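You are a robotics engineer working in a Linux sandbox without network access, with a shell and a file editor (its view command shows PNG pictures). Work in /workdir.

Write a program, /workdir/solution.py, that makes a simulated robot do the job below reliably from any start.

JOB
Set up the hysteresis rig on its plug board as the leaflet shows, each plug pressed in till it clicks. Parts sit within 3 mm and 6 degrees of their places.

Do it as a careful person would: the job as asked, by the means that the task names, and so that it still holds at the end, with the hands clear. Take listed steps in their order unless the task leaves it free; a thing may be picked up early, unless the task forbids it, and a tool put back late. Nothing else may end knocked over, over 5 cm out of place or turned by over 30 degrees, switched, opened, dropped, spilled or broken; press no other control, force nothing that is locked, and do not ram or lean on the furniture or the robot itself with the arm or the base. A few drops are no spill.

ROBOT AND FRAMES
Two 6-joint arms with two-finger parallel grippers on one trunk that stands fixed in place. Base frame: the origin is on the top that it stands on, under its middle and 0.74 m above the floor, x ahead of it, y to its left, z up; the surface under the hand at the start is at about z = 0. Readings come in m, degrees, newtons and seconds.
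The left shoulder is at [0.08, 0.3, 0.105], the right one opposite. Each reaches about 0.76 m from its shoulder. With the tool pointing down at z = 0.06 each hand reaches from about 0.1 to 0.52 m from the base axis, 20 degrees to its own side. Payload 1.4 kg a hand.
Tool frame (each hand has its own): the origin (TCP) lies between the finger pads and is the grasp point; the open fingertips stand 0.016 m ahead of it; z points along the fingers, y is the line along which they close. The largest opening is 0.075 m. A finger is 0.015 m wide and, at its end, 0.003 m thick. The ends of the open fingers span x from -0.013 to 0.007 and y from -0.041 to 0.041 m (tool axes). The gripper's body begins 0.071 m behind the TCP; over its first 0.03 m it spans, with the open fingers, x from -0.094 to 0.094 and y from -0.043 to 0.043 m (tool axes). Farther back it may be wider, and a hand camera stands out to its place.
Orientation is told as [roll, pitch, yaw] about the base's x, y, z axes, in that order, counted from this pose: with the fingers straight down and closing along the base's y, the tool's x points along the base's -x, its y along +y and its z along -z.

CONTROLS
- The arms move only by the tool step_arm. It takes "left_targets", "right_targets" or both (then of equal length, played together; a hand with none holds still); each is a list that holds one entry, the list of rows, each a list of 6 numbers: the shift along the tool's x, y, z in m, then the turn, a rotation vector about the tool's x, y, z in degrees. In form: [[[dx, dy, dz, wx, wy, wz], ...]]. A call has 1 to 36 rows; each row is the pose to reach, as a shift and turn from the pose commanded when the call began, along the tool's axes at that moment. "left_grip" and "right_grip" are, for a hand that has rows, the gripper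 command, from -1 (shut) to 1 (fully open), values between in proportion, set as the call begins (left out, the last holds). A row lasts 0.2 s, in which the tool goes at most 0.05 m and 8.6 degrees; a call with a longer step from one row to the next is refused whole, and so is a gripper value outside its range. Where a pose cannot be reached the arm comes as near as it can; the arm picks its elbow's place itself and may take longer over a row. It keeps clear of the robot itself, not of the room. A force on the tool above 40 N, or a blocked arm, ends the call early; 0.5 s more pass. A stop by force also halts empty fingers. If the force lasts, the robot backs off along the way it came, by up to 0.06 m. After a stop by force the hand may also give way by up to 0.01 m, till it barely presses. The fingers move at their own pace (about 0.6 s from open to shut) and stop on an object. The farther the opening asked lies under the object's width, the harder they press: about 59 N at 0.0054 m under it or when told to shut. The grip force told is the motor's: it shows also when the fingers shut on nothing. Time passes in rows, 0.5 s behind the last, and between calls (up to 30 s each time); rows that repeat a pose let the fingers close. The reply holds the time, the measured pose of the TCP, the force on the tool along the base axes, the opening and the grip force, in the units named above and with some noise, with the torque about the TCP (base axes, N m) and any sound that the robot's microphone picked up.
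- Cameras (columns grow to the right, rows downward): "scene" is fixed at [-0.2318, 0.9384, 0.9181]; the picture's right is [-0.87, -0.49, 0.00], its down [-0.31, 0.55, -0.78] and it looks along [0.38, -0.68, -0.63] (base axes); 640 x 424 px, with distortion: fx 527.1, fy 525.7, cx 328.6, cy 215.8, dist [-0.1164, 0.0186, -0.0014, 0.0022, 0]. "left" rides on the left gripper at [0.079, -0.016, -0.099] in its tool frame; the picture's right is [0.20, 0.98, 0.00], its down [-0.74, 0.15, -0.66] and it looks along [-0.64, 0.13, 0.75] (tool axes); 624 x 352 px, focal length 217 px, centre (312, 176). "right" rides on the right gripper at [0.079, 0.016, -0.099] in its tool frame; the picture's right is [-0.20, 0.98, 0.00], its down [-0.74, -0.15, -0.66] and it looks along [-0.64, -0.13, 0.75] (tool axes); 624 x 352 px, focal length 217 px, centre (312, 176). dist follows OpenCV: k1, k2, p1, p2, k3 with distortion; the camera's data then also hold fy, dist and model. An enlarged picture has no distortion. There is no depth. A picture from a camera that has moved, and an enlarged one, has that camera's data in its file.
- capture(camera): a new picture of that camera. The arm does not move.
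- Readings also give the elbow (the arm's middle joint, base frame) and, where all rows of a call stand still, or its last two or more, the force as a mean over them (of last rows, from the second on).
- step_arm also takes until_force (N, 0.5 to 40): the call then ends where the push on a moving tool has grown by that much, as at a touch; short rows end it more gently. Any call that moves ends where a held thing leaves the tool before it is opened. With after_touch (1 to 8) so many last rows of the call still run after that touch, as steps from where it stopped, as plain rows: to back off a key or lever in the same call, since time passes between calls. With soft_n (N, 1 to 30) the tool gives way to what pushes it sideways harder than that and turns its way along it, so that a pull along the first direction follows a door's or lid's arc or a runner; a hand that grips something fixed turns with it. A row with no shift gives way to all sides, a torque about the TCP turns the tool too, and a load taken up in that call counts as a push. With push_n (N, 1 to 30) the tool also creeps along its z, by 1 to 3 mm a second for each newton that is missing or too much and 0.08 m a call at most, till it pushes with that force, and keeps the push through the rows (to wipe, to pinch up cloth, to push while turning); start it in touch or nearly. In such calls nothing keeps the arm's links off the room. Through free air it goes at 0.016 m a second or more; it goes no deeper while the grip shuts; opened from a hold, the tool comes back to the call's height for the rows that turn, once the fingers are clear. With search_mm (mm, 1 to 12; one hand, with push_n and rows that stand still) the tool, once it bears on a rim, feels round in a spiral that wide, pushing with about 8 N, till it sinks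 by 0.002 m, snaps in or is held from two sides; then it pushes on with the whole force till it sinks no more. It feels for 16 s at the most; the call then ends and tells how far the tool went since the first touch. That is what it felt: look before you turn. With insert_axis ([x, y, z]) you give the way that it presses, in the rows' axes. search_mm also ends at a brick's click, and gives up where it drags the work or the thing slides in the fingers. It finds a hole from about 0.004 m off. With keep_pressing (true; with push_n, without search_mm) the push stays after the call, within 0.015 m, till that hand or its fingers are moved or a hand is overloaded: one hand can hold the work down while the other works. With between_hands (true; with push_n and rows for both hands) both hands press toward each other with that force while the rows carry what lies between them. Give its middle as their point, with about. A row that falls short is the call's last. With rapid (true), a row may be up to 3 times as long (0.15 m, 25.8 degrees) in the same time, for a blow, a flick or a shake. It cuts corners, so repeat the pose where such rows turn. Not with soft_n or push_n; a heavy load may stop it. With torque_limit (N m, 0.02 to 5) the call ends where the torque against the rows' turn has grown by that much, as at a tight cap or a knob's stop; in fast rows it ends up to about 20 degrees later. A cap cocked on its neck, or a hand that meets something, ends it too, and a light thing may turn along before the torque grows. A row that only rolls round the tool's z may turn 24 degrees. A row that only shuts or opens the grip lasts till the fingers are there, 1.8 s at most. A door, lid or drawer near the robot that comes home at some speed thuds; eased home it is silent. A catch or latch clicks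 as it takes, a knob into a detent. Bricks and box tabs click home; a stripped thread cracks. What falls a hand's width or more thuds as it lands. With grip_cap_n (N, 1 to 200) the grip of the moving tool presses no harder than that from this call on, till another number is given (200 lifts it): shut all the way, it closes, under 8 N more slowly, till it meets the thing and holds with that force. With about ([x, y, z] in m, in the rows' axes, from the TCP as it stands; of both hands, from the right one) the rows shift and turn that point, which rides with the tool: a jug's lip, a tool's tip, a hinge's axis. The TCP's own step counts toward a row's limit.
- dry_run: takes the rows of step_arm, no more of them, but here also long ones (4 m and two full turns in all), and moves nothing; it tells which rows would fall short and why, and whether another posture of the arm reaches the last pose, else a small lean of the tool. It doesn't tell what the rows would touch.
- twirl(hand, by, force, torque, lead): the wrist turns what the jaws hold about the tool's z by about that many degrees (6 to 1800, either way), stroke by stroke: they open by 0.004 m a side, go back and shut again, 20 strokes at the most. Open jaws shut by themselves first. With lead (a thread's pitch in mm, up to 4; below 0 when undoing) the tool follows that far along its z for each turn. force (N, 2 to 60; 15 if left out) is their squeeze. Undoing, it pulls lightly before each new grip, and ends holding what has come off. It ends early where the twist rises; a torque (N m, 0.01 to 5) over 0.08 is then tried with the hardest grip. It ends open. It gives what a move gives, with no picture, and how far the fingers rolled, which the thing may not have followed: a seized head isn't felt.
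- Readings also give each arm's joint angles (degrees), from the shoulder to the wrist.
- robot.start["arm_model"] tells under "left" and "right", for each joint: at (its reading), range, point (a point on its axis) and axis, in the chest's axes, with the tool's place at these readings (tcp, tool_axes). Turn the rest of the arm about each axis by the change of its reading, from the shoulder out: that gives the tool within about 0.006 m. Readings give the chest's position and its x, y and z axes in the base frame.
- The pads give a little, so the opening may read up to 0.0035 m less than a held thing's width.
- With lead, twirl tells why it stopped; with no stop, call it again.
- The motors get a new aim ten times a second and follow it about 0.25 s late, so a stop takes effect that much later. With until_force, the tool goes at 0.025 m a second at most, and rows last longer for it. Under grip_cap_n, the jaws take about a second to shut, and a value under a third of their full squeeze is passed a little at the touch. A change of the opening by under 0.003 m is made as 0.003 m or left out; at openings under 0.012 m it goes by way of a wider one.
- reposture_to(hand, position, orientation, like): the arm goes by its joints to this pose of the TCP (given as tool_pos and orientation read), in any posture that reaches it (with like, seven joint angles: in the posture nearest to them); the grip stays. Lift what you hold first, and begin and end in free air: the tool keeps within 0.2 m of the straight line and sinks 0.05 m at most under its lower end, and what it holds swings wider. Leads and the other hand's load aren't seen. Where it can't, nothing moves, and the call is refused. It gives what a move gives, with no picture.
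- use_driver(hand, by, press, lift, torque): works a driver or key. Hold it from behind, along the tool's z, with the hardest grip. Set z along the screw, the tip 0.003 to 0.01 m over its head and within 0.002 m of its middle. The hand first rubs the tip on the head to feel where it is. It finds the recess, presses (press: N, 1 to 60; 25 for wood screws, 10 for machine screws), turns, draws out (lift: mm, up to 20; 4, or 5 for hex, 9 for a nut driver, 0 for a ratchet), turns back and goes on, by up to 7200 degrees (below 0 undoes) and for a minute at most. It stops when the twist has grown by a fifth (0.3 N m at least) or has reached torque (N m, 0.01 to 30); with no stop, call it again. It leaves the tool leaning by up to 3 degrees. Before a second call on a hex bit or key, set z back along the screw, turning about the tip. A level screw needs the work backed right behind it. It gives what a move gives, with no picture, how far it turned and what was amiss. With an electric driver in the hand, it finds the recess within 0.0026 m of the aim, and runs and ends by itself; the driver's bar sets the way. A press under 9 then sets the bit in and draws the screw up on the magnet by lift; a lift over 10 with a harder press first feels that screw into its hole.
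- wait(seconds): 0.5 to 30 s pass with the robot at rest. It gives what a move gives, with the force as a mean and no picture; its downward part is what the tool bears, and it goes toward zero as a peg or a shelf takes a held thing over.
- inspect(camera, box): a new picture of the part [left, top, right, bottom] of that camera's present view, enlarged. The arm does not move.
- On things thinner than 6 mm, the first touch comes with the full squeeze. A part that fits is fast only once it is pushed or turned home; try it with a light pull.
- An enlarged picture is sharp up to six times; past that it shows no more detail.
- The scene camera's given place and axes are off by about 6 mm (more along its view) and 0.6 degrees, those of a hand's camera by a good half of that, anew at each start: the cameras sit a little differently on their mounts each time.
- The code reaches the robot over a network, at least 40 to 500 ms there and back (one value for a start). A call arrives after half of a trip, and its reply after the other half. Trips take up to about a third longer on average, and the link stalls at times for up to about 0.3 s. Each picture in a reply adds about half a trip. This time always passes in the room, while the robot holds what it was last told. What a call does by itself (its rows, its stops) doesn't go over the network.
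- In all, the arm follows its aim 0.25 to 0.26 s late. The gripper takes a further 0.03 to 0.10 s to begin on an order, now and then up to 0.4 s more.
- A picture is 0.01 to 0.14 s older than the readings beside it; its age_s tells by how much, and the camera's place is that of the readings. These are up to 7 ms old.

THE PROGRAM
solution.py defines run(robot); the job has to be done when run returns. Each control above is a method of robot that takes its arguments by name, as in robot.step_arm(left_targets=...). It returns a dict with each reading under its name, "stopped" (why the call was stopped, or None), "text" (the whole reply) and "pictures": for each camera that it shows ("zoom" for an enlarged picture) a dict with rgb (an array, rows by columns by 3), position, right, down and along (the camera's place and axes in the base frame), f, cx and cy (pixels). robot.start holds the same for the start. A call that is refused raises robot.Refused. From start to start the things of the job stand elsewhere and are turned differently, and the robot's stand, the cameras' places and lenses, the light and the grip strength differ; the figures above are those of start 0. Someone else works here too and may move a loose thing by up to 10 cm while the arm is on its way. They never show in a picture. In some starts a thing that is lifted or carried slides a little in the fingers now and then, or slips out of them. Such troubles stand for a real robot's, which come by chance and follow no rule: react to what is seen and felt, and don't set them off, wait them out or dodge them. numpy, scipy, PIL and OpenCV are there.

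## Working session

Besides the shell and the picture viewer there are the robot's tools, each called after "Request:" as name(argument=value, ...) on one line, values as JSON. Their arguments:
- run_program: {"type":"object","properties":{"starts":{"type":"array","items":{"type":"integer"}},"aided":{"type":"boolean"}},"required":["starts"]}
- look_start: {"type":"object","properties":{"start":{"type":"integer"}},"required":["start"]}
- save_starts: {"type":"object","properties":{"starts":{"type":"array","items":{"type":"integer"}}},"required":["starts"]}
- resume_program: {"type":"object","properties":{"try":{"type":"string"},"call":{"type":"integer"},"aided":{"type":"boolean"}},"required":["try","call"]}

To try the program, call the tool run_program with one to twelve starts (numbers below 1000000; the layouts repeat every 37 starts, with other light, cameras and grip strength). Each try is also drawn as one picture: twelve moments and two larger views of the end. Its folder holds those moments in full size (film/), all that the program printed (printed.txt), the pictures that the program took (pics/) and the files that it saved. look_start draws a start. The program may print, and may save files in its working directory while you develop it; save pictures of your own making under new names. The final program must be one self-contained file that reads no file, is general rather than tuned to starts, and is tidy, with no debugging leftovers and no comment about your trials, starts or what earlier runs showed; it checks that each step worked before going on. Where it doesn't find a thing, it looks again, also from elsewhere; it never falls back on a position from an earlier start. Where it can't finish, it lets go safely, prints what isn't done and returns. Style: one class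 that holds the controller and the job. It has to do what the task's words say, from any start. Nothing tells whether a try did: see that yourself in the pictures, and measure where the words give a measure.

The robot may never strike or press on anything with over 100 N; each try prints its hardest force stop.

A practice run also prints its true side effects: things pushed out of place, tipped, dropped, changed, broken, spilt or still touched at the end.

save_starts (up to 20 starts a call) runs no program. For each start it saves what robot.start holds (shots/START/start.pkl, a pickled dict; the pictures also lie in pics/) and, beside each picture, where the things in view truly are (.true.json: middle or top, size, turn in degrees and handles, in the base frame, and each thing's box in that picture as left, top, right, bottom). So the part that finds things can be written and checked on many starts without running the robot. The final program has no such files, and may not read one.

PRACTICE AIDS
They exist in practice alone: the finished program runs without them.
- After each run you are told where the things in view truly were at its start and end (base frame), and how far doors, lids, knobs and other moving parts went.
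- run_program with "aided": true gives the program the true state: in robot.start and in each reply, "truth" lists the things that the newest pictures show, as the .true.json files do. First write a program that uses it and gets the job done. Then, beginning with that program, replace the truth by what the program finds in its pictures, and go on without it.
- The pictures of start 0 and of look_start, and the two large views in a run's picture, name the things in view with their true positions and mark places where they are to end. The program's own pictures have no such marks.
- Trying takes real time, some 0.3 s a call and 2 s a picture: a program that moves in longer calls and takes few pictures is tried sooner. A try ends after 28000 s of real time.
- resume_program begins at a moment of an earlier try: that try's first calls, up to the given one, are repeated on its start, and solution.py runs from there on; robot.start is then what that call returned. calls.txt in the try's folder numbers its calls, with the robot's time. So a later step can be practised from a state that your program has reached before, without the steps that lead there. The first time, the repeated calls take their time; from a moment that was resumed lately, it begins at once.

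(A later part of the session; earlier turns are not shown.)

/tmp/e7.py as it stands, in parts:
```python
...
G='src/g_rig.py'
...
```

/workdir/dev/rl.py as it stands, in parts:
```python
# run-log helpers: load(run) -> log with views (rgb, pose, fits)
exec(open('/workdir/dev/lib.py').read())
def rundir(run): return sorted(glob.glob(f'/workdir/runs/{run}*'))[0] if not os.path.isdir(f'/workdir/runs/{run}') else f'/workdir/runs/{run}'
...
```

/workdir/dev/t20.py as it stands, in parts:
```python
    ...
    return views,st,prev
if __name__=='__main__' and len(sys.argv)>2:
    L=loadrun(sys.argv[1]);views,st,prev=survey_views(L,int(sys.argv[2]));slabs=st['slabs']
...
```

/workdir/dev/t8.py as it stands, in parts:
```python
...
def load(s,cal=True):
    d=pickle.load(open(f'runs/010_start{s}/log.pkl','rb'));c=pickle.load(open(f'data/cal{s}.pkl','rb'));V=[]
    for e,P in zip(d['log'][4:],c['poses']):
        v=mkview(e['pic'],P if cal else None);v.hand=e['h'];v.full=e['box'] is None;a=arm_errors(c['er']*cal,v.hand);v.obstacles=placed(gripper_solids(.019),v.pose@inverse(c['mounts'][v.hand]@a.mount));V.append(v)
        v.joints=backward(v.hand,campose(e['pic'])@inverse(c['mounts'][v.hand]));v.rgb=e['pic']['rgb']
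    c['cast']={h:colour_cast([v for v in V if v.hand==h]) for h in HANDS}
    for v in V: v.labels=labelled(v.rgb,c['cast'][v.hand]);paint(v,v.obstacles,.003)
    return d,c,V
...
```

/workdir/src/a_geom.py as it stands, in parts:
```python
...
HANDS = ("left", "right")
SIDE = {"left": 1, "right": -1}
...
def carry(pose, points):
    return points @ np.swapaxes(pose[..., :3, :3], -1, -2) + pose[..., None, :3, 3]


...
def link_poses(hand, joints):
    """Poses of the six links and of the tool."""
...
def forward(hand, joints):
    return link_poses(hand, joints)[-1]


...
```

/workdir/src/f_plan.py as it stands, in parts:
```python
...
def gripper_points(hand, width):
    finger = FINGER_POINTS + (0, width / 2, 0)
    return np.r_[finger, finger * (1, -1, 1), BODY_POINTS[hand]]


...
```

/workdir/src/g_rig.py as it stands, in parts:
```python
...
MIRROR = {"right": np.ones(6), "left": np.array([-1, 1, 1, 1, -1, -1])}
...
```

Request:
run_program(starts=[1,2,3])

```text
start 1: the program ran to its end; ended at 388 s after 2410 calls; force stops 0; side effects: none; picture: runs/046_start1/film.png
truly, at the start (base frame, m): plug board middle [0.38, -0.094, 0.019], turned -86.0 degrees; ferrite core middle [0.446, 0.119, 0.043], turned 159.0 degrees; red coil middle [0.363, 0.267, 0.028], turned 80.0 degrees; blue coil middle [0.285, 0.288, 0.025], turned 87.0 degrees; ferrite yoke middle [0.245, 0.182, 0.019], turned 134.0 degrees; fuse plug middle [0.355, -0.442, 0.027], turned -90.0 degrees; yellow resistor plug middle [0.289, -0.39, 0.027], turned -90.0 degrees; orange resistor plug middle [0.352, -0.284, 0.009], turned -115.0 degrees; capacitor plug middle [0.42, -0.282, 0.009], turned -103.0 degrees; link plug middle [0.289, -0.338, 0.027], turned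 -90.0 degrees; link plug middle [0.289, -0.442, 0.027], turned -90.0 degrees; link plug middle [0.264, -0.517, 0.009], turned -75.0 degrees; link plug middle [0.421, -0.39, 0.027], turned -90.0 degrees; link plug middle [0.502, -0.325, 0.009], turned 4.0 degrees; plug block middle [0.355, -0.39, 0.01], turned -90.0 degrees; coil board middle [0.355, 0.19, 0.004], turned -90.0 degrees
truly, at the end (base frame, m): plug board middle [0.38, -0.094, 0.019], turned -86.0 degrees; ferrite core middle [0.446, 0.119, 0.043], turned 159.0 degrees; red coil middle [0.363, 0.267, 0.028], turned 80.0 degrees; blue coil middle [0.285, 0.288, 0.025], turned 87.0 degrees; ferrite yoke middle [0.245, 0.182, 0.019], turned 134.0 degrees; fuse plug middle [0.355, -0.442, 0.027], turned -90.0 degrees; yellow resistor plug middle [0.289, -0.39, 0.027], turned -90.0 degrees; orange resistor plug middle [0.352, -0.284, 0.009], turned -115.0 degrees; capacitor plug middle [0.42, -0.282, 0.009], turned -103.0 degrees; link plug middle [0.289, -0.338, 0.027], turned -90.0 degrees; link plug middle [0.289, -0.442, 0.027], turned -90.0 degrees; link plug middle [0.264, -0.517, 0.009], turned -75.0 degrees; link plug middle [0.421, -0.39, 0.027], turned -90.0 degrees; link plug middle [0.502, -0.325, 0.009], turned 4.0 degrees; blue t-shirt middle [0.287, 0.473, 0.044], its own corners (two of the hem, then the upper outer ends) [[0.193, 0.464, 0.003], [0.297, 0.491, 0.002], [0.206, 0.344, 0.012], [0.218, 0.532, 0.001]], the middle of its top edge [0.397, 0.44, 0.005], 12% lying open; plug block middle [0.355, -0.39, 0.01], turned -90.0 degrees
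2400 366
done 0 cpu 20

start 2: the program ran to its end; ended at 335 s after 2410 calls; force stops 0; side effects: none; picture: runs/046_start2/film.png
truly, at the start (base frame, m): plug board middle [0.292, 0.064, 0.019], turned -92.0 degrees; ferrite core middle [0.253, 0.38, 0.043], turned 99.0 degrees; red coil middle [0.4, 0.422, 0.028], turned 142.0 degrees; blue coil middle [0.32, 0.341, 0.028], turned -61.0 degrees; ferrite yoke middle [0.188, 0.353, 0.019], turned 104.0 degrees; fuse plug middle [0.292, -0.353, 0.009], turned -56.0 degrees; yellow resistor plug middle [0.243, -0.238, 0.027], turned -89.0 degrees; orange resistor plug middle [0.374, -0.184, 0.027], turned -89.0 degrees; capacitor plug middle [0.413, -0.344, 0.009], turned 11.0 degrees; link plug middle [0.309, -0.186, 0.027], turned -89.0 degrees; link plug middle [0.185, -0.336, 0.009], turned -66.0 degrees; link plug middle [0.309, -0.237, 0.027], turned -89.0 degrees; link plug middle [0.221, -0.126, 0.009], turned -171.0 degrees; link plug middle [0.376, -0.288, 0.027], turned -89.0 degrees; plug block middle [0.309, -0.237, 0.01], turned -89.0 degrees; coil board middle [0.304, 0.354, 0.004], turned -87.0 degrees
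truly, at the end (base frame, m): plug board middle [0.292, 0.064, 0.019], turned -92.0 degrees; ferrite core middle [0.253, 0.38, 0.043], turned 99.0 degrees; red coil middle [0.4, 0.422, 0.028], turned 142.0 degrees; blue coil middle [0.32, 0.341, 0.028], turned -61.0 degrees; ferrite yoke middle [0.188, 0.353, 0.019], turned 104.0 degrees; fuse plug middle [0.292, -0.353, 0.009], turned -56.0 degrees; yellow resistor plug middle [0.243, -0.238, 0.027], turned -89.0 degrees; orange resistor plug middle [0.374, -0.184, 0.027], turned -89.0 degrees; capacitor plug middle [0.413, -0.344, 0.009], turned 11.0 degrees; link plug middle [0.309, -0.186, 0.027], turned -89.0 degrees; link plug middle [0.185, -0.336, 0.009], turned -66.0 degrees; link plug middle [0.309, -0.237, 0.027], turned -89.0 degrees; link plug middle [0.221, -0.126, 0.009], turned -171.0 degrees; link plug middle [0.376, -0.288, 0.027], turned -89.0 degrees; yellow lens cloth middle [0.23, -0.532, 0.022], its own corners [[0.196, -0.451, 0.001], [0.187, -0.524, 0.018], [0.246, -0.665, 0.001], [0.199, -0.548, 0.028]], 18% lying open; coil board middle [0.304, 0.354, 0.004], turned -87.0 degrees
2400 335
done 0 cpu 20

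start 3: the program ran to its end; ended at 156 s after 2410 calls; force stops 0; side effects: none; picture: runs/046_start3/film.png
truly, at the start (base frame, m): plug board middle [0.358, -0.068, 0.019], turned -94.0 degrees; ferrite core middle [0.442, 0.164, 0.043], turned -36.0 degrees; red coil middle [0.356, 0.199, 0.028], turned -92.0 degrees; blue coil middle [0.461, 0.322, 0.026], turned -101.0 degrees; ferrite yoke middle [0.266, 0.221, 0.022], turned -33.0 degrees; fuse plug middle [0.355, -0.392, 0.027], turned -90.0 degrees; yellow resistor plug middle [0.289, -0.34, 0.027], turned -90.0 degrees; orange resistor plug middle [0.479, -0.43, 0.009], turned 160.0 degrees; capacitor plug middle [0.355, -0.288, 0.027], turned -90.0 degrees; link plug middle [0.289, -0.288, 0.027], turned -90.0 degrees; link plug middle [0.433, -0.458, 0.009], turned 10.0 degrees; link plug middle [0.355, -0.34, 0.027], turned -90.0 degrees; link plug middle [0.421, -0.34, 0.027], turned -90.0 degrees; link plug middle [0.495, -0.335, 0.009], turned -116.0 degrees; plug block middle [0.355, -0.34, 0.01], turned -90.0 degrees; coil board middle [0.352, 0.242, 0.004], turned -92.0 degrees
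truly, at the end (base frame, m): plug board middle [0.358, -0.068, 0.019], turned -94.0 degrees; ferrite core middle [0.442, 0.164, 0.043], turned -36.0 degrees; red coil middle [0.356, 0.199, 0.028], turned -92.0 degrees; blue coil middle [0.461, 0.322, 0.026], turned -101.0 degrees; ferrite yoke middle [0.266, 0.221, 0.022], turned -33.0 degrees; fuse plug middle [0.355, -0.392, 0.027], turned -90.0 degrees; yellow resistor plug middle [0.289, -0.34, 0.027], turned -90.0 degrees; orange resistor plug middle [0.479, -0.43, 0.009], turned 160.0 degrees; capacitor plug middle [0.355, -0.288, 0.027], turned -90.0 degrees; link plug middle [0.289, -0.288, 0.027], turned -90.0 degrees; link plug middle [0.433, -0.458, 0.009], turned 10.0 degrees; link plug middle [0.355, -0.34, 0.027], turned -90.0 degrees; link plug middle [0.421, -0.34, 0.027], turned -90.0 degrees; link plug middle [0.495, -0.335, 0.009], turned -116.0 degrees; blue t-shirt middle [0.287, 0.523, 0.044], its own corners (two of the hem, then the upper outer ends) [[0.193, 0.514, 0.003], [0.297, 0.541, 0.002], [0.206, 0.394, 0.012], [0.218, 0.582, 0.001]], the middle of its top edge [0.397, 0.49, 0.005], 12% lying open; plug block middle [0.355, -0.34, 0.01], turned -90.0 degrees
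2400 256
done 0 cpu 19
```

```bash
cd /workdir; export OMP_NUM_THREADS=1; cat > dev/y2.py <<'E'
exec(open('/workdir/dev/lib.py').read())
import re,collections
D=sum((pickle.load(open(f,'rb')) for f in sorted(glob.glob('/workdir/runs/046_*/dry.pkl'))),[])
def label(t):
    if 'every row' in t: return 0
    if 'row 5' not in t and not re.search(r'\b5\b *\(',t) and not re.search(r'rows? [\d, -]*5',t): return 0
    return 1 if 'body' in t else 2
if __name__=='__main__':
    c=collections.Counter(re.sub(r'[\d.]+ m and [\d.]+','#',t).replace('left ','').replace('right ','') for *_,t in D)
    for t,n in c.most_common(14): print(n,t[:230])
E
python dev/y2.py
```

```text
5044 every row is in reach
306 hand would fall short: row 5 (row 5: joint 6 at its end (1 is at the shoulder); short by # degrees; another posture of the arm reaches the last pose)
115 hand would fall short: row 5 (row 5: the arm would meet the robot's body; short by # degrees; no clear posture reaches the last pose from here)
91 hand would fall short: row 5 (row 5: joint 4 at its end (1 is at the shoulder); short by # degrees; another posture of the arm reaches the last pose)
87 hand would fall short: row 4, 5 (row 4: the arm would meet the robot's body; short by # degrees; no clear posture reaches the last pose from here)
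69 hand would fall short: row 5 (row 5: the arm would meet the robot's body; short by # degrees; another posture of the arm reaches the last pose)
55 hand would fall short: row 4, 5 (row 4: joint 6 at its end (1 is at the shoulder); short by # degrees; another posture of the arm reaches the last pose)
47 hand would fall short: row 4, 5 (row 4: the arm would meet the robot's body; short by # degrees; another posture of the arm reaches the last pose)
44 hand would fall short: row 3, 4, 5 (row 3: the arm would meet the robot's body; short by # degrees; no clear posture reaches the last pose from here)
19 hand would fall short: row 3, 4, 5 (row 3: the arm would meet the robot's body; short by # degrees; another posture of the arm reaches the last pose)
10 hand would fall short: row 5 (row 5: the arm would meet the other arm; short by # degrees; no clear posture reaches the last pose from here)
6 hand would fall short: row 5 (row 5: joint 4, 6 at its end (1 is at the shoulder); short by # degrees; another posture of the arm reaches the last pose)
6 hand would fall short: row 4, 5 (row 4: joint 4 at its end (1 is at the shoulder); short by # degrees; another posture of the arm reaches the last pose)
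4 hand would fall short: row 5 (row 5: the arm can't take that pose from this posture; short by # degrees; another posture of the arm reaches the last pose)
```

```bash
cd /workdir; export OMP_NUM_THREADS=1; cat > dev/y2.py <<'E'
exec(open('/workdir/dev/lib.py').read())
import re,collections
D=sum((pickle.load(open(f,'rb')) for f in sorted(glob.glob('/workdir/runs/046_*/dry.pkl'))),[])
def label(t):
    if 'every row' in t: return 0
    rows=re.search(r'short: row ([\d, ]+)\(',t).group(1)
    if '5' not in rows: return 0
    if 'body' in t and 'no clear' in t: return 1
    if 'body' in t and rows.strip()=='5': return 2
    return 3
Y=np.array([label(d[3]) for d in D]);SH=np.array([float(re.search(r'short by ([\d.]+) m',d[3]).group(1)) if 'short by' in d[3] else 0 for d in D])
H=np.array([d[0] for d in D]);W=np.array([d[1] for d in D]);Q=np.array([d[2] for d in D])
def model(f):
    out=np.zeros(len(D))
    for h in HANDS:
        for w in np.unique(W):
            m=(H==h)&(W==w);out[m]=f(h,Q[m],gripper_points(h,w))
    return out
if __name__=='__main__':
    P=model(off_itself)>0
    for y in range(4): print(y,(Y==y).sum(),'model says clear',(P&(Y==y)).sum())
    for i in np.flatnonzero(P&((Y==1)|(Y==2)))[:40]:
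        T=forward(H[i],Q[i]);q=Q[i]*MIRROR[H[i]];L=link_poses(H[i],Q[i]);s=(1,SIDE[H[i]],1)
        print(Y[i],H[i][0],q.round().astype(int),(T[:3,3]*s*1000).round().astype(int),'wrist',(L[4][:3,3]*s*1000).round().astype(int),SH[i])
E
python dev/y2.py
```

```text
0 5045 model says clear 4073
1 1475 model says clear 100
2 69 model says clear 45
3 611 model says clear 424
1 l [  82   31   85   38    2 -112] [ 102 -225   72] wrist [ 124 -131  215] 0.013
1 l [ -7 -70 154  32 -36  -7] [246 221 147] wrist [136 310 245] 0.01
1 l [-69 -58 161  67 -49 -35] [208 288  80] wrist [ 81 357 174] 0.02
2 l [ 93 -68 168  36  19  88] [145 119  61] wrist [ 56 222 166] 0.074
1 l [ 66  21 139  83  34  63] [205 283  74] wrist [138 129 110] 0.01
2 l [ 58 -50 151  55 -38 108] [ 91 114  83] wrist [112 216 220] 0.075
1 l [ -17   -7  140   86  -28 -113] [183 218  78] wrist [215 346 188] 0.012
1 l [-38  -7 156  19  56  18] [ 95 511  25] wrist [202 410 115] 0.003
1 l [-21 -23 162  69 -64 -27] [143 163 105] wrist [143 332 136] 0.004
1 l [ 13 -65 163  60 -50 -63] [ 92 136  94] wrist [118 286 173] 0.009
1 l [  26  -71  167   45  -45 -107] [113 110 105] wrist [120 271 166] 0.005
1 l [ 49 -71 157  26  -5  -1] [190 126 139] wrist [112 240 241] 0.031
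1 l [-52 -82 161  45 -37  47] [217 379  98] wrist [ 90 338 206] 0.008
2 l [ -4 -56 166  15 -49   0] [246 188  84] wrist [173 308 183] 0.051
2 l [ 28 -23 146  41 -28  32] [196 161  33] wrist [215 216 195] 0.026
2 l [ 80 -36 161  58  60  71] [236 250 107] wrist [ 76 205 153] 0.011
1 l [ 52 -60 163  45  20  34] [203 246  32] wrist [111 234 177] 0.019
1 l [ 97 -78 163  29  27  -7] [106 105 109] wrist [ 52 232 211] 0.02
2 l [ 40 -77 151  63 -44 100] [114 145 136] wrist [ 84 280 238] 0.06
1 l [ -2 -49 161  28  53  24] [197 449  93] wrist [178 304 184] 0.014
2 r [ 12 -22 147  55 -65  64] [168 139  81] wrist [213 267 187] 0.056
1 r [-33 -57 152  33  14  -7] [215 444 109] wrist [148 357 242] 0.014
1 r [ 95 -53 156  31  58 -13] [183 135 118] wrist [ 50 185 215] 0.043
1 r [ 52 -56 158  30  21 -13] [222 174  73] wrist [126 214 211] 0.037
1 r [-78 -56 166  29 -58   7] [223 395  70] wrist [ 81 398 168] 0.017
1 r [-21  -5 146  48  50  11] [130 469  46] wrist [232 368 140] 0.017
2 r [ 47 -18 146  68  -5  99] [155 238  18] wrist [161 190 183] 0.042
2 r [ 57 -65 168  29 -26  85] [144 104  53] wrist [107 226 169] 0.076
1 r [-29 -66 160  31  19  -7] [207 435  87] wrist [137 342 214] 0.018
2 r [ 98 -39 153  34  19  26] [103 103  55] wrist [ 39 161 204] 0.06
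2 r [ 16 -67 159  33  36 -26] [258 330 104] wrist [142 276 219] 0.027
1 r [ 55  23 131  73  50 -28] [219 273  49] wrist [193 112 104] 0.006
1 r [-90 -56 161  49 -38 -94] [195 434  87] wrist [ 60 385 180] 0.003
1 r [ 60 -15 145  53  58  10] [249 264  95] wrist [146 150 173] 0.032
2 r [ 95 -35 161  64  66  68] [222 217 125] wrist [ 53 209 155] 0.013
1 r [-18 -65 164  60 -65 113] [206 206  71] wrist [116 318 166] 0.006
2 r [ 87 -51 159  64  62  80] [231 234 140] wrist [ 64 223 180] 0.01
2 r [ 35 -43 148  35 -37  25] [179 115 102] wrist [175 221 238] 0.034
2 r [-52 -54 152  37 -33  33] [236 409 104] wrist [128 387 236] 0.016
1 r [-50 -10 134  85 -10 100] [113 384  58] wrist [172 434 211] 0.005
```

```bash
cd /workdir; export OMP_NUM_THREADS=1; cat > dev/y3.py <<'E'
exec(open('/workdir/dev/y2.py').read().split("if __name__")[0])
from scipy.optimize import minimize
keep=(Y<2)|((Y==2)&(SH<0.02));Q,H,W,Y,SH=Q[keep],H[keep],W[keep],(Y[keep]>0),SH[keep]
Qm=Q*np.array([MIRROR[h]*MIRROR['left'] for h in H])   # all as the left arm
L=link_poses('left',Qm);L=[np.broadcast_to(l,(len(Q),4,4)) for l in L]
far=L[-1][:,1,3]>-.12;L=[l[far] for l in L];Y,W,SH,Qm,H=Y[far],W[far],SH[far],Qm[far],H[far]
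F={'tool':L[-1],'l3':L[3],'l4':L[4],'l2':L[2],'l1':L[1],'l0':L[0],'w':np.broadcast_to(np.eye(4),L[0].shape)}
# movers: frame, a, b, r (mm); fixed likewise
MOV=[('tool',(0,0,10),(-10,0,-30),18),('tool',(-80,0,-70),(-10,0,-70),35),('tool',(-43,0,-80),(-43,0,-170),32),('tool',(82,-16,-107),(0,-8,-114),16),('l3',(-70,0,74),(0,0,74),35),('l3',(0,0,0),(0,0,50),35),('tool',(-43,-40,-70),(-43,40,-70),25)]
FIX=[('l1',(0,0,0),(0,0,264),38),('w',(60,300,0),(60,300,110),45),('w',(60,200,5),(60,400,5),35),('w',(-15,0,0),(-15,0,500),60),('l0',(20,-30,0),(20,30,0),35)]
def segdist(p1,d1,p2,d2):
    r=p1-p2;a=(d1*d1).sum(-1)+1e-6;e=(d2*d2).sum(-1)+1e-6;f=(d2*r).sum(-1);c=(d1*r).sum(-1);b=(d1*d2).sum(-1)
    s=np.clip((b*f-c*e)/(a*e-b*b+1e-6),0,1);t=np.clip((b*s+f)/e,0,1);s=np.clip((b*t-c)/a,0,1)
    v=r+s[...,None]*d1-t[...,None]*d2;n=np.linalg.norm(v,axis=-1);return n,s,t,v/(n[...,None]+1e-9)
def run(MOV,FIX,reg=.002):
    ALL=MOV+FIX;x0=np.array([[*a,*b,r] for _,a,b,r in ALL],float);R=[F[c[0]][:,:3,:3] for c in ALL];P=[F[c[0]][:,:3,3]*1000 for c in ALL];m=len(MOV);N=len(Y)
    def ev(x,soft,temp):
        x=x.reshape(-1,7);A=np.stack([R[i]@x[i,:3]+P[i] for i in range(len(ALL))],1);Dv=np.stack([R[i]@(x[i,3:6]-x[i,:3]) for i in range(len(ALL))],1)
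        n,s,t,v=segdist(A[:,:m,None],Dv[:,:m,None],A[:,None,m:],Dv[:,None,m:]);g=n-x[:m,None,6]-x[None,m:,6]
        lo=g.min((1,2));w=np.exp(-(g-lo[:,None,None])/soft);z=w.sum((1,2));d=lo-soft*np.log(z);w/=z[:,None,None]
        sign=np.where(Y,-1,1);p=1/(1+np.exp(np.clip(-sign*d/temp,-50,50)));loss=-np.log(.003+p).sum();k=-p*(1-p)/(.003+p)*sign/temp
        w=w*k[:,None,None];G=np.zeros_like(x)
        for i in range(len(ALL)):
            ww,ss,vv=(w[:,i],s[:,i],v[:,i]) if i<m else (w[:,:,i-m],t[:,:,i-m],-v[:,:,i-m])
            G[i,:3]=np.einsum('nj,njk->k',((ww*(1-ss))[...,None]*vv).sum(1),R[i]);G[i,3:6]=np.einsum('nj,njk->k',((ww*ss)[...,None]*vv).sum(1),R[i]);G[i,6]=-ww.sum()
        return loss+reg*((x-x0)**2).sum(),(G+2*reg*(x-x0)).ravel(),lo,g
    x=x0.ravel()
    for soft,temp in ((6,8),(3,4),(1,2),(.3,1.2)):
        x=minimize(lambda x:ev(x,soft,temp)[:2],x,jac=True,method='L-BFGS-B',options=dict(maxiter=120)).x;d,g=ev(x,soft,temp)[2:]
        print(soft,'false clear',(Y&(d>0)).sum(),'false blocked',(~Y&(d<0)).sum(),'| at 5mm',(Y&(d>5)).sum(),(~Y&(d<5)).sum(),'of',Y.sum(),(~Y).sum(),flush=True)
    x=x.reshape(-1,7);act=np.zeros((m,len(FIX)),int)
    for i in np.flatnonzero(Y&(d<3)&(d>-15)): act[np.unravel_index(g[i].argmin(),g[i].shape)]+=1
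    for c,r in zip(ALL,x): print(c[0],r.round().astype(int))
    print(act);return x,d
if __name__=='__main__':
    x,d=run(MOV,FIX)
    for i in np.flatnonzero(Y&(d>5))[:25]: print(H[i][0],W[i],Qm[i].round().astype(int),(L[-1][i,:3,3]*1000).round().astype(int),round(d[i]),SH[i])
E
time python dev/y3.py
```

```text
6 false clear 261 false blocked 56 | at 5mm 118 174 of 1496 4856
3 false clear 158 false blocked 84 | at 5mm 52 294 of 1496 4856
1 false clear 131 false blocked 104 | at 5mm 31 369 of 1496 4856
0.3 false clear 126 false blocked 103 | at 5mm 32 371 of 1496 4856
tool [-12   4   2 -11 -22 -63  23]
tool [-66  -4 -69 -20   4 -69  41]
tool [ -34   12  -86  -61   -2 -164   20]
tool [  85  -19 -110    1  -11 -101   15]
l3 [-108    5   80   -4   10   77   27]
l3 [ 0  0  0 -1  5 48 30]
tool [-30 -51 -68 -36  51 -77  -2]
l1 [  3   0  -8 -32   0 260  45]
w [ 62 313   1  64 307  99  49]
w [ 70 215  36  65 386  28  34]
w [ 19  -6   6 -66  -8 491  19]
l0 [ 24 -34   0  20  43 -30  23]
[[ 43   2  40   0   3]
 [144   2  46   0  29]
 [ 28   0   2   0   0]
 [281  29  60   5  41]
 [ 12   0   0   3   0]
 [  0   0   0   0   0]
 [ 24   0   0   0   5]]
l 0.018 [-85  16 135  63 -48   0] [194 189  44] 5 0.012
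l 0.018 [-78 -43 164  52 -66 -71] [242 258 120] 12 0.01
l 0.018 [-97  29  93  47 -58  55] [ 132 -113   66] 25 0.03
l 0.05 [ 15 -27 148  70  38  21] [152 206  83] 8 0.01
l 0.05 [  3 -47 142  79 -33 -84] [147 431 133] 6 0.002
l 0.05 [-72 -71 142  75 -31  86] [141 207 126] 8 0.007
l 0.05 [-62 -32 148  62 -12  95] [119 173  29] 9 0.011
l 0.05 [-84 -17 161 -21 -17  44] [116 -20  41] 34 0.016
l 0.05 [-80 -36 161  58 -60 -71] [236 250 107] 16 0.011
r 0.05 [ 90 -56 161  49  38  94] [195 434  87] 14 0.003
r 0.05 [-95 -35 161  64 -66 -68] [222 217 125] 10 0.013
r 0.05 [-86 -71 139  84 -30  96] [113 211 131] 6 0.011
r 0.05 [-87 -51 159  64 -62 -80] [231 234 140] 10 0.01
r 0.05 [-75  -6 136  16 -17  53] [163 -15  37] 15 0.004
r 0.05 [  50  -10  134   85   10 -100] [113 384  58] 8 0.005
r 0.05 [-30 -22 149  61 -12 -36] [167 305  26] 5 0.007
r 0.05 [ 36 -49 142  71  -9  71] [165 361  84] 6 0.004
r 0.05 [-69 -19 167  29 -67 -81] [259 257  79] 12 0.012
l 0.018 [-84 -43 151  68 -41 -65] [208 230 106] 11 0.013
l 0.018 [ 51 -29 139  69   7 -35] [128 390  65] 6 0.011
l 0.05 [-86 -32 145  72 -44 -70] [211 213 123] 22 0.015
l 0.05 [ -8 -22 144  78 -39 -83] [176 424 108] 8 0.001
l 0.05 [-74 -79 161  54 -52 -95] [238 249 146] 10 0.008
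l 0.05 [ 68 -25 150  26  27 -20] [201 477  31] 7 0.003
r 0.05 [-37 -47 137  85 -26 -87] [195 336 138] 6 0.002
real	0m49.462s
user	0m49.174s
sys	0m0.175s
```

```bash
cd /workdir; export OMP_NUM_THREADS=1; cat > dev/y4.py <<'E'
exec(open('/workdir/dev/y3.py').read().split("def run(")[0])
pts=np.stack([carry(L[-1][i],gripper_points('left',W[i])) for i in range(len(Y))])*1000;print(pts.shape)
FIX=[('l1',(0,0,0),(0,0,264),45),('w',(60,300,0),(60,300,100),50),('w',(60,210,25),(60,390,25),36)]
def run(pts,FIX,sym):
    loc=[np.einsum('nij,npi->npj',F[c[0]][:,:3,:3],pts-F[c[0]][:,None,:3,3]*1000) for c in FIX];x0=np.array([[*a,*b,r] for _,a,b,r in FIX],float)
    near=[]
    for p,c in zip(loc,x0):
        d=segdist(p,0*p,c[:3],c[3:6]-c[:3])[0];near.append(np.take_along_axis(p,np.argsort(d,1)[:,:14,None],1))
    P=np.stack(near,1)
    def ev(x,soft,temp):
        x=x.reshape(-1,7);n,s,t,v=segdist(P,0*P,x[:,None,:3],x[:,None,3:6]-x[:,None,:3]);g=n-x[:,None,6]
        lo=g.min((1,2));w=np.exp(-(g-lo[:,None,None])/soft);z=w.sum((1,2));d=lo-soft*np.log(z);w/=z[:,None,None]
        sign=np.where(Y,-1,1);p=1/(1+np.exp(np.clip(-sign*d/temp,-50,50)));w=w*(-p*(1-p)/(.003+p)*sign/temp)[:,None,None]
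        G=np.c_[-((w*(1-t))[...,None]*v).sum((0,2)),-((w*t)[...,None]*v).sum((0,2)),-w.sum((0,2))]
        return -np.log(.003+p).sum()+.003*((x-x0)**2).sum(),(G+.006*(x-x0)).ravel(),lo
    x=x0.ravel()
    for soft,temp in ((2,6),(.5,2.5)):
        x=minimize(lambda x:ev(x,soft,temp)[:2],x,jac=True,method='L-BFGS-B',options=dict(maxiter=100)).x;d=ev(x,soft,temp)[2]
        print([((Y&(d>m)).sum(),(~Y&(d<m)).sum()) for m in (0,3,5,8,12)])
    print(x.reshape(-1,7).round().astype(int));return d
d=run(pts,FIX,0);d=run(pts[:,::2],FIX,0)
d=run(pts,FIX+[('w',(19,0,0),(-66,0,490),22)],0)
for i in np.flatnonzero(Y&(d>8))[:25]: print(H[i][0],W[i],Qm[i].round().astype(int),(L[-1][i,:3,3]*1000).round().astype(int),round(d[i]),SH[i])
E
time python dev/y4.py
```

```text
(6352, 215, 3)
[(np.int64(212), np.int64(82)), (np.int64(114), np.int64(180)), (np.int64(70), np.int64(264)), (np.int64(36), np.int64(448)), (np.int64(19), np.int64(720))]
[(np.int64(149), np.int64(126)), (np.int64(76), np.int64(244)), (np.int64(49), np.int64(355)), (np.int64(26), np.int64(562)), (np.int64(16), np.int64(845))]
[[  0   1  -8 -35   8 259  42]
 [ 41 304   4  60 300  96  54]
 [ 70 223  44  64 382  32  33]]
[(np.int64(241), np.int64(132)), (np.int64(148), np.int64(227)), (np.int64(90), np.int64(319)), (np.int64(43), np.int64(475)), (np.int64(20), np.int64(724))]
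[(np.int64(188), np.int64(168)), (np.int64(107), np.int64(289)), (np.int64(69), np.int64(393)), (np.int64(33), np.int64(568)), (np.int64(17), np.int64(823))]
[[-19   3  -4 -52  12 257  60]
 [ 63 325  13  75 274  88  43]
 [ 71 221  39  65 382  31  36]]
[(np.int64(208), np.int64(85)), (np.int64(110), np.int64(185)), (np.int64(65), np.int64(270)), (np.int64(31), np.int64(457)), (np.int64(9), np.int64(737))]
[(np.int64(144), np.int64(130)), (np.int64(70), np.int64(250)), (np.int64(41), np.int64(362)), (np.int64(16), np.int64(575)), (np.int64(5), np.int64(870))]
[[   0    1   -8  -35    8  259   42]
 [  41  304    4   60  300   96   54]
 [  70  223   44   64  382   32   33]
 [  18   13    0 -116   -5  475   25]]
l 0.018 [-85  16 135  63 -48   0] [194 189  44] 9 0.012
l 0.018 [-78 -43 164  52 -66 -71] [242 258 120] 9 0.01
l 0.018 [-97  29  93  47 -58  55] [ 132 -113   66] 29 0.03
l 0.05 [ 21 -23 162  69  64  27] [143 163 105] 11 0.004
l 0.05 [-84 -17 161 -21 -17  44] [116 -20  41] 9 0.016
l 0.05 [-80 -36 161  58 -60 -71] [236 250 107] 9 0.011
r 0.05 [-87 -51 159  64 -62 -80] [231 234 140] 8 0.01
r 0.05 [ 11 -46 167  48  47  58] [167 171  52] 12 0.005
r 0.05 [-69 -19 167  29 -67 -81] [259 257  79] 10 0.012
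l 0.018 [-84 -43 151  68 -41 -65] [208 230 106] 12 0.013
l 0.05 [-86 -32 145  72 -44 -70] [211 213 123] 18 0.015
l 0.05 [-74 -79 161  54 -52 -95] [238 249 146] 10 0.008
l 0.05 [ 90  -7 138  75  28 -76] [101 397  41] 8 0.007
r 0.018 [-94 -43 143  81 -35 -60] [180 225 124] 10 0.011
r 0.05 [ -48    9  154   66  -58 -108] [250 333  54] 9 0.007
l 0.018 [ -53   17  151   65  -52 -106] [248 312  35] 13 0.009
real	0m46.753s
user	0m45.911s
sys	0m0.723s
```

```bash
cd /workdir; ls; ls src dev old; wc -l src/*
```

```text
data
dev
old
pics
runs
shots
solution.py
src
start0
viz
dev:
at.py
b1.py
b2.py
b3.py
b4.py
b5.py
base.py
build.sh
c1.py
c2.py
c3.py
c4.py
c5.py
c6.py
crop.py
dbg.py
e1.py
ed.py
fake.py
fitarm.py
kin.py
l1.py
lab.py
lib.py
mkstate.py
mont.py
off.py
p1.py
p2.py
p3.py
pnp.py
r1.py
rect.py
resume.sh
rl.py
show.py
shw.py
sum.sh
t1.py
t10.py
t11.py
t12.py
t13.py
t14.py
t15.py
t16.py
t17.py
t18.py
t19.py
t2.py
t20.py
t21.py
t22.py
t23.py
t24.py
t3.py
t4.py
t5.py
t6.py
t7.py
t8.py
t9.py
tr.sh
unused.py
v1.py
v2.py
v3.py
v4.py
v5.py
v6.py
v7.py
v8.py
v9.py
x1.py
x10.py
x11.py
x12.py
x13.py
x14.py
x15.py
x2.py
x3.py
x4.py
x5.py
x6.py
x7.py
x8.py
x9.py
y1.py
y2.py
y3.py
y4.py

old:
solution_043.py
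src1
src_025
src_026
src_032
src_034
src_035
src_037
src_038
src_039
src_041
src_043

src:
a_geom.py
b_shapes.py
c_vision.py
d_calib.py
e_find.py
f_plan.py
g_rig.py
   143 src/a_geom.py
   213 src/b_shapes.py
   237 src/c_vision.py
    61 src/d_calib.py
   284 src/e_find.py
   316 src/f_plan.py
   877 src/g_rig.py
  2131 total
```

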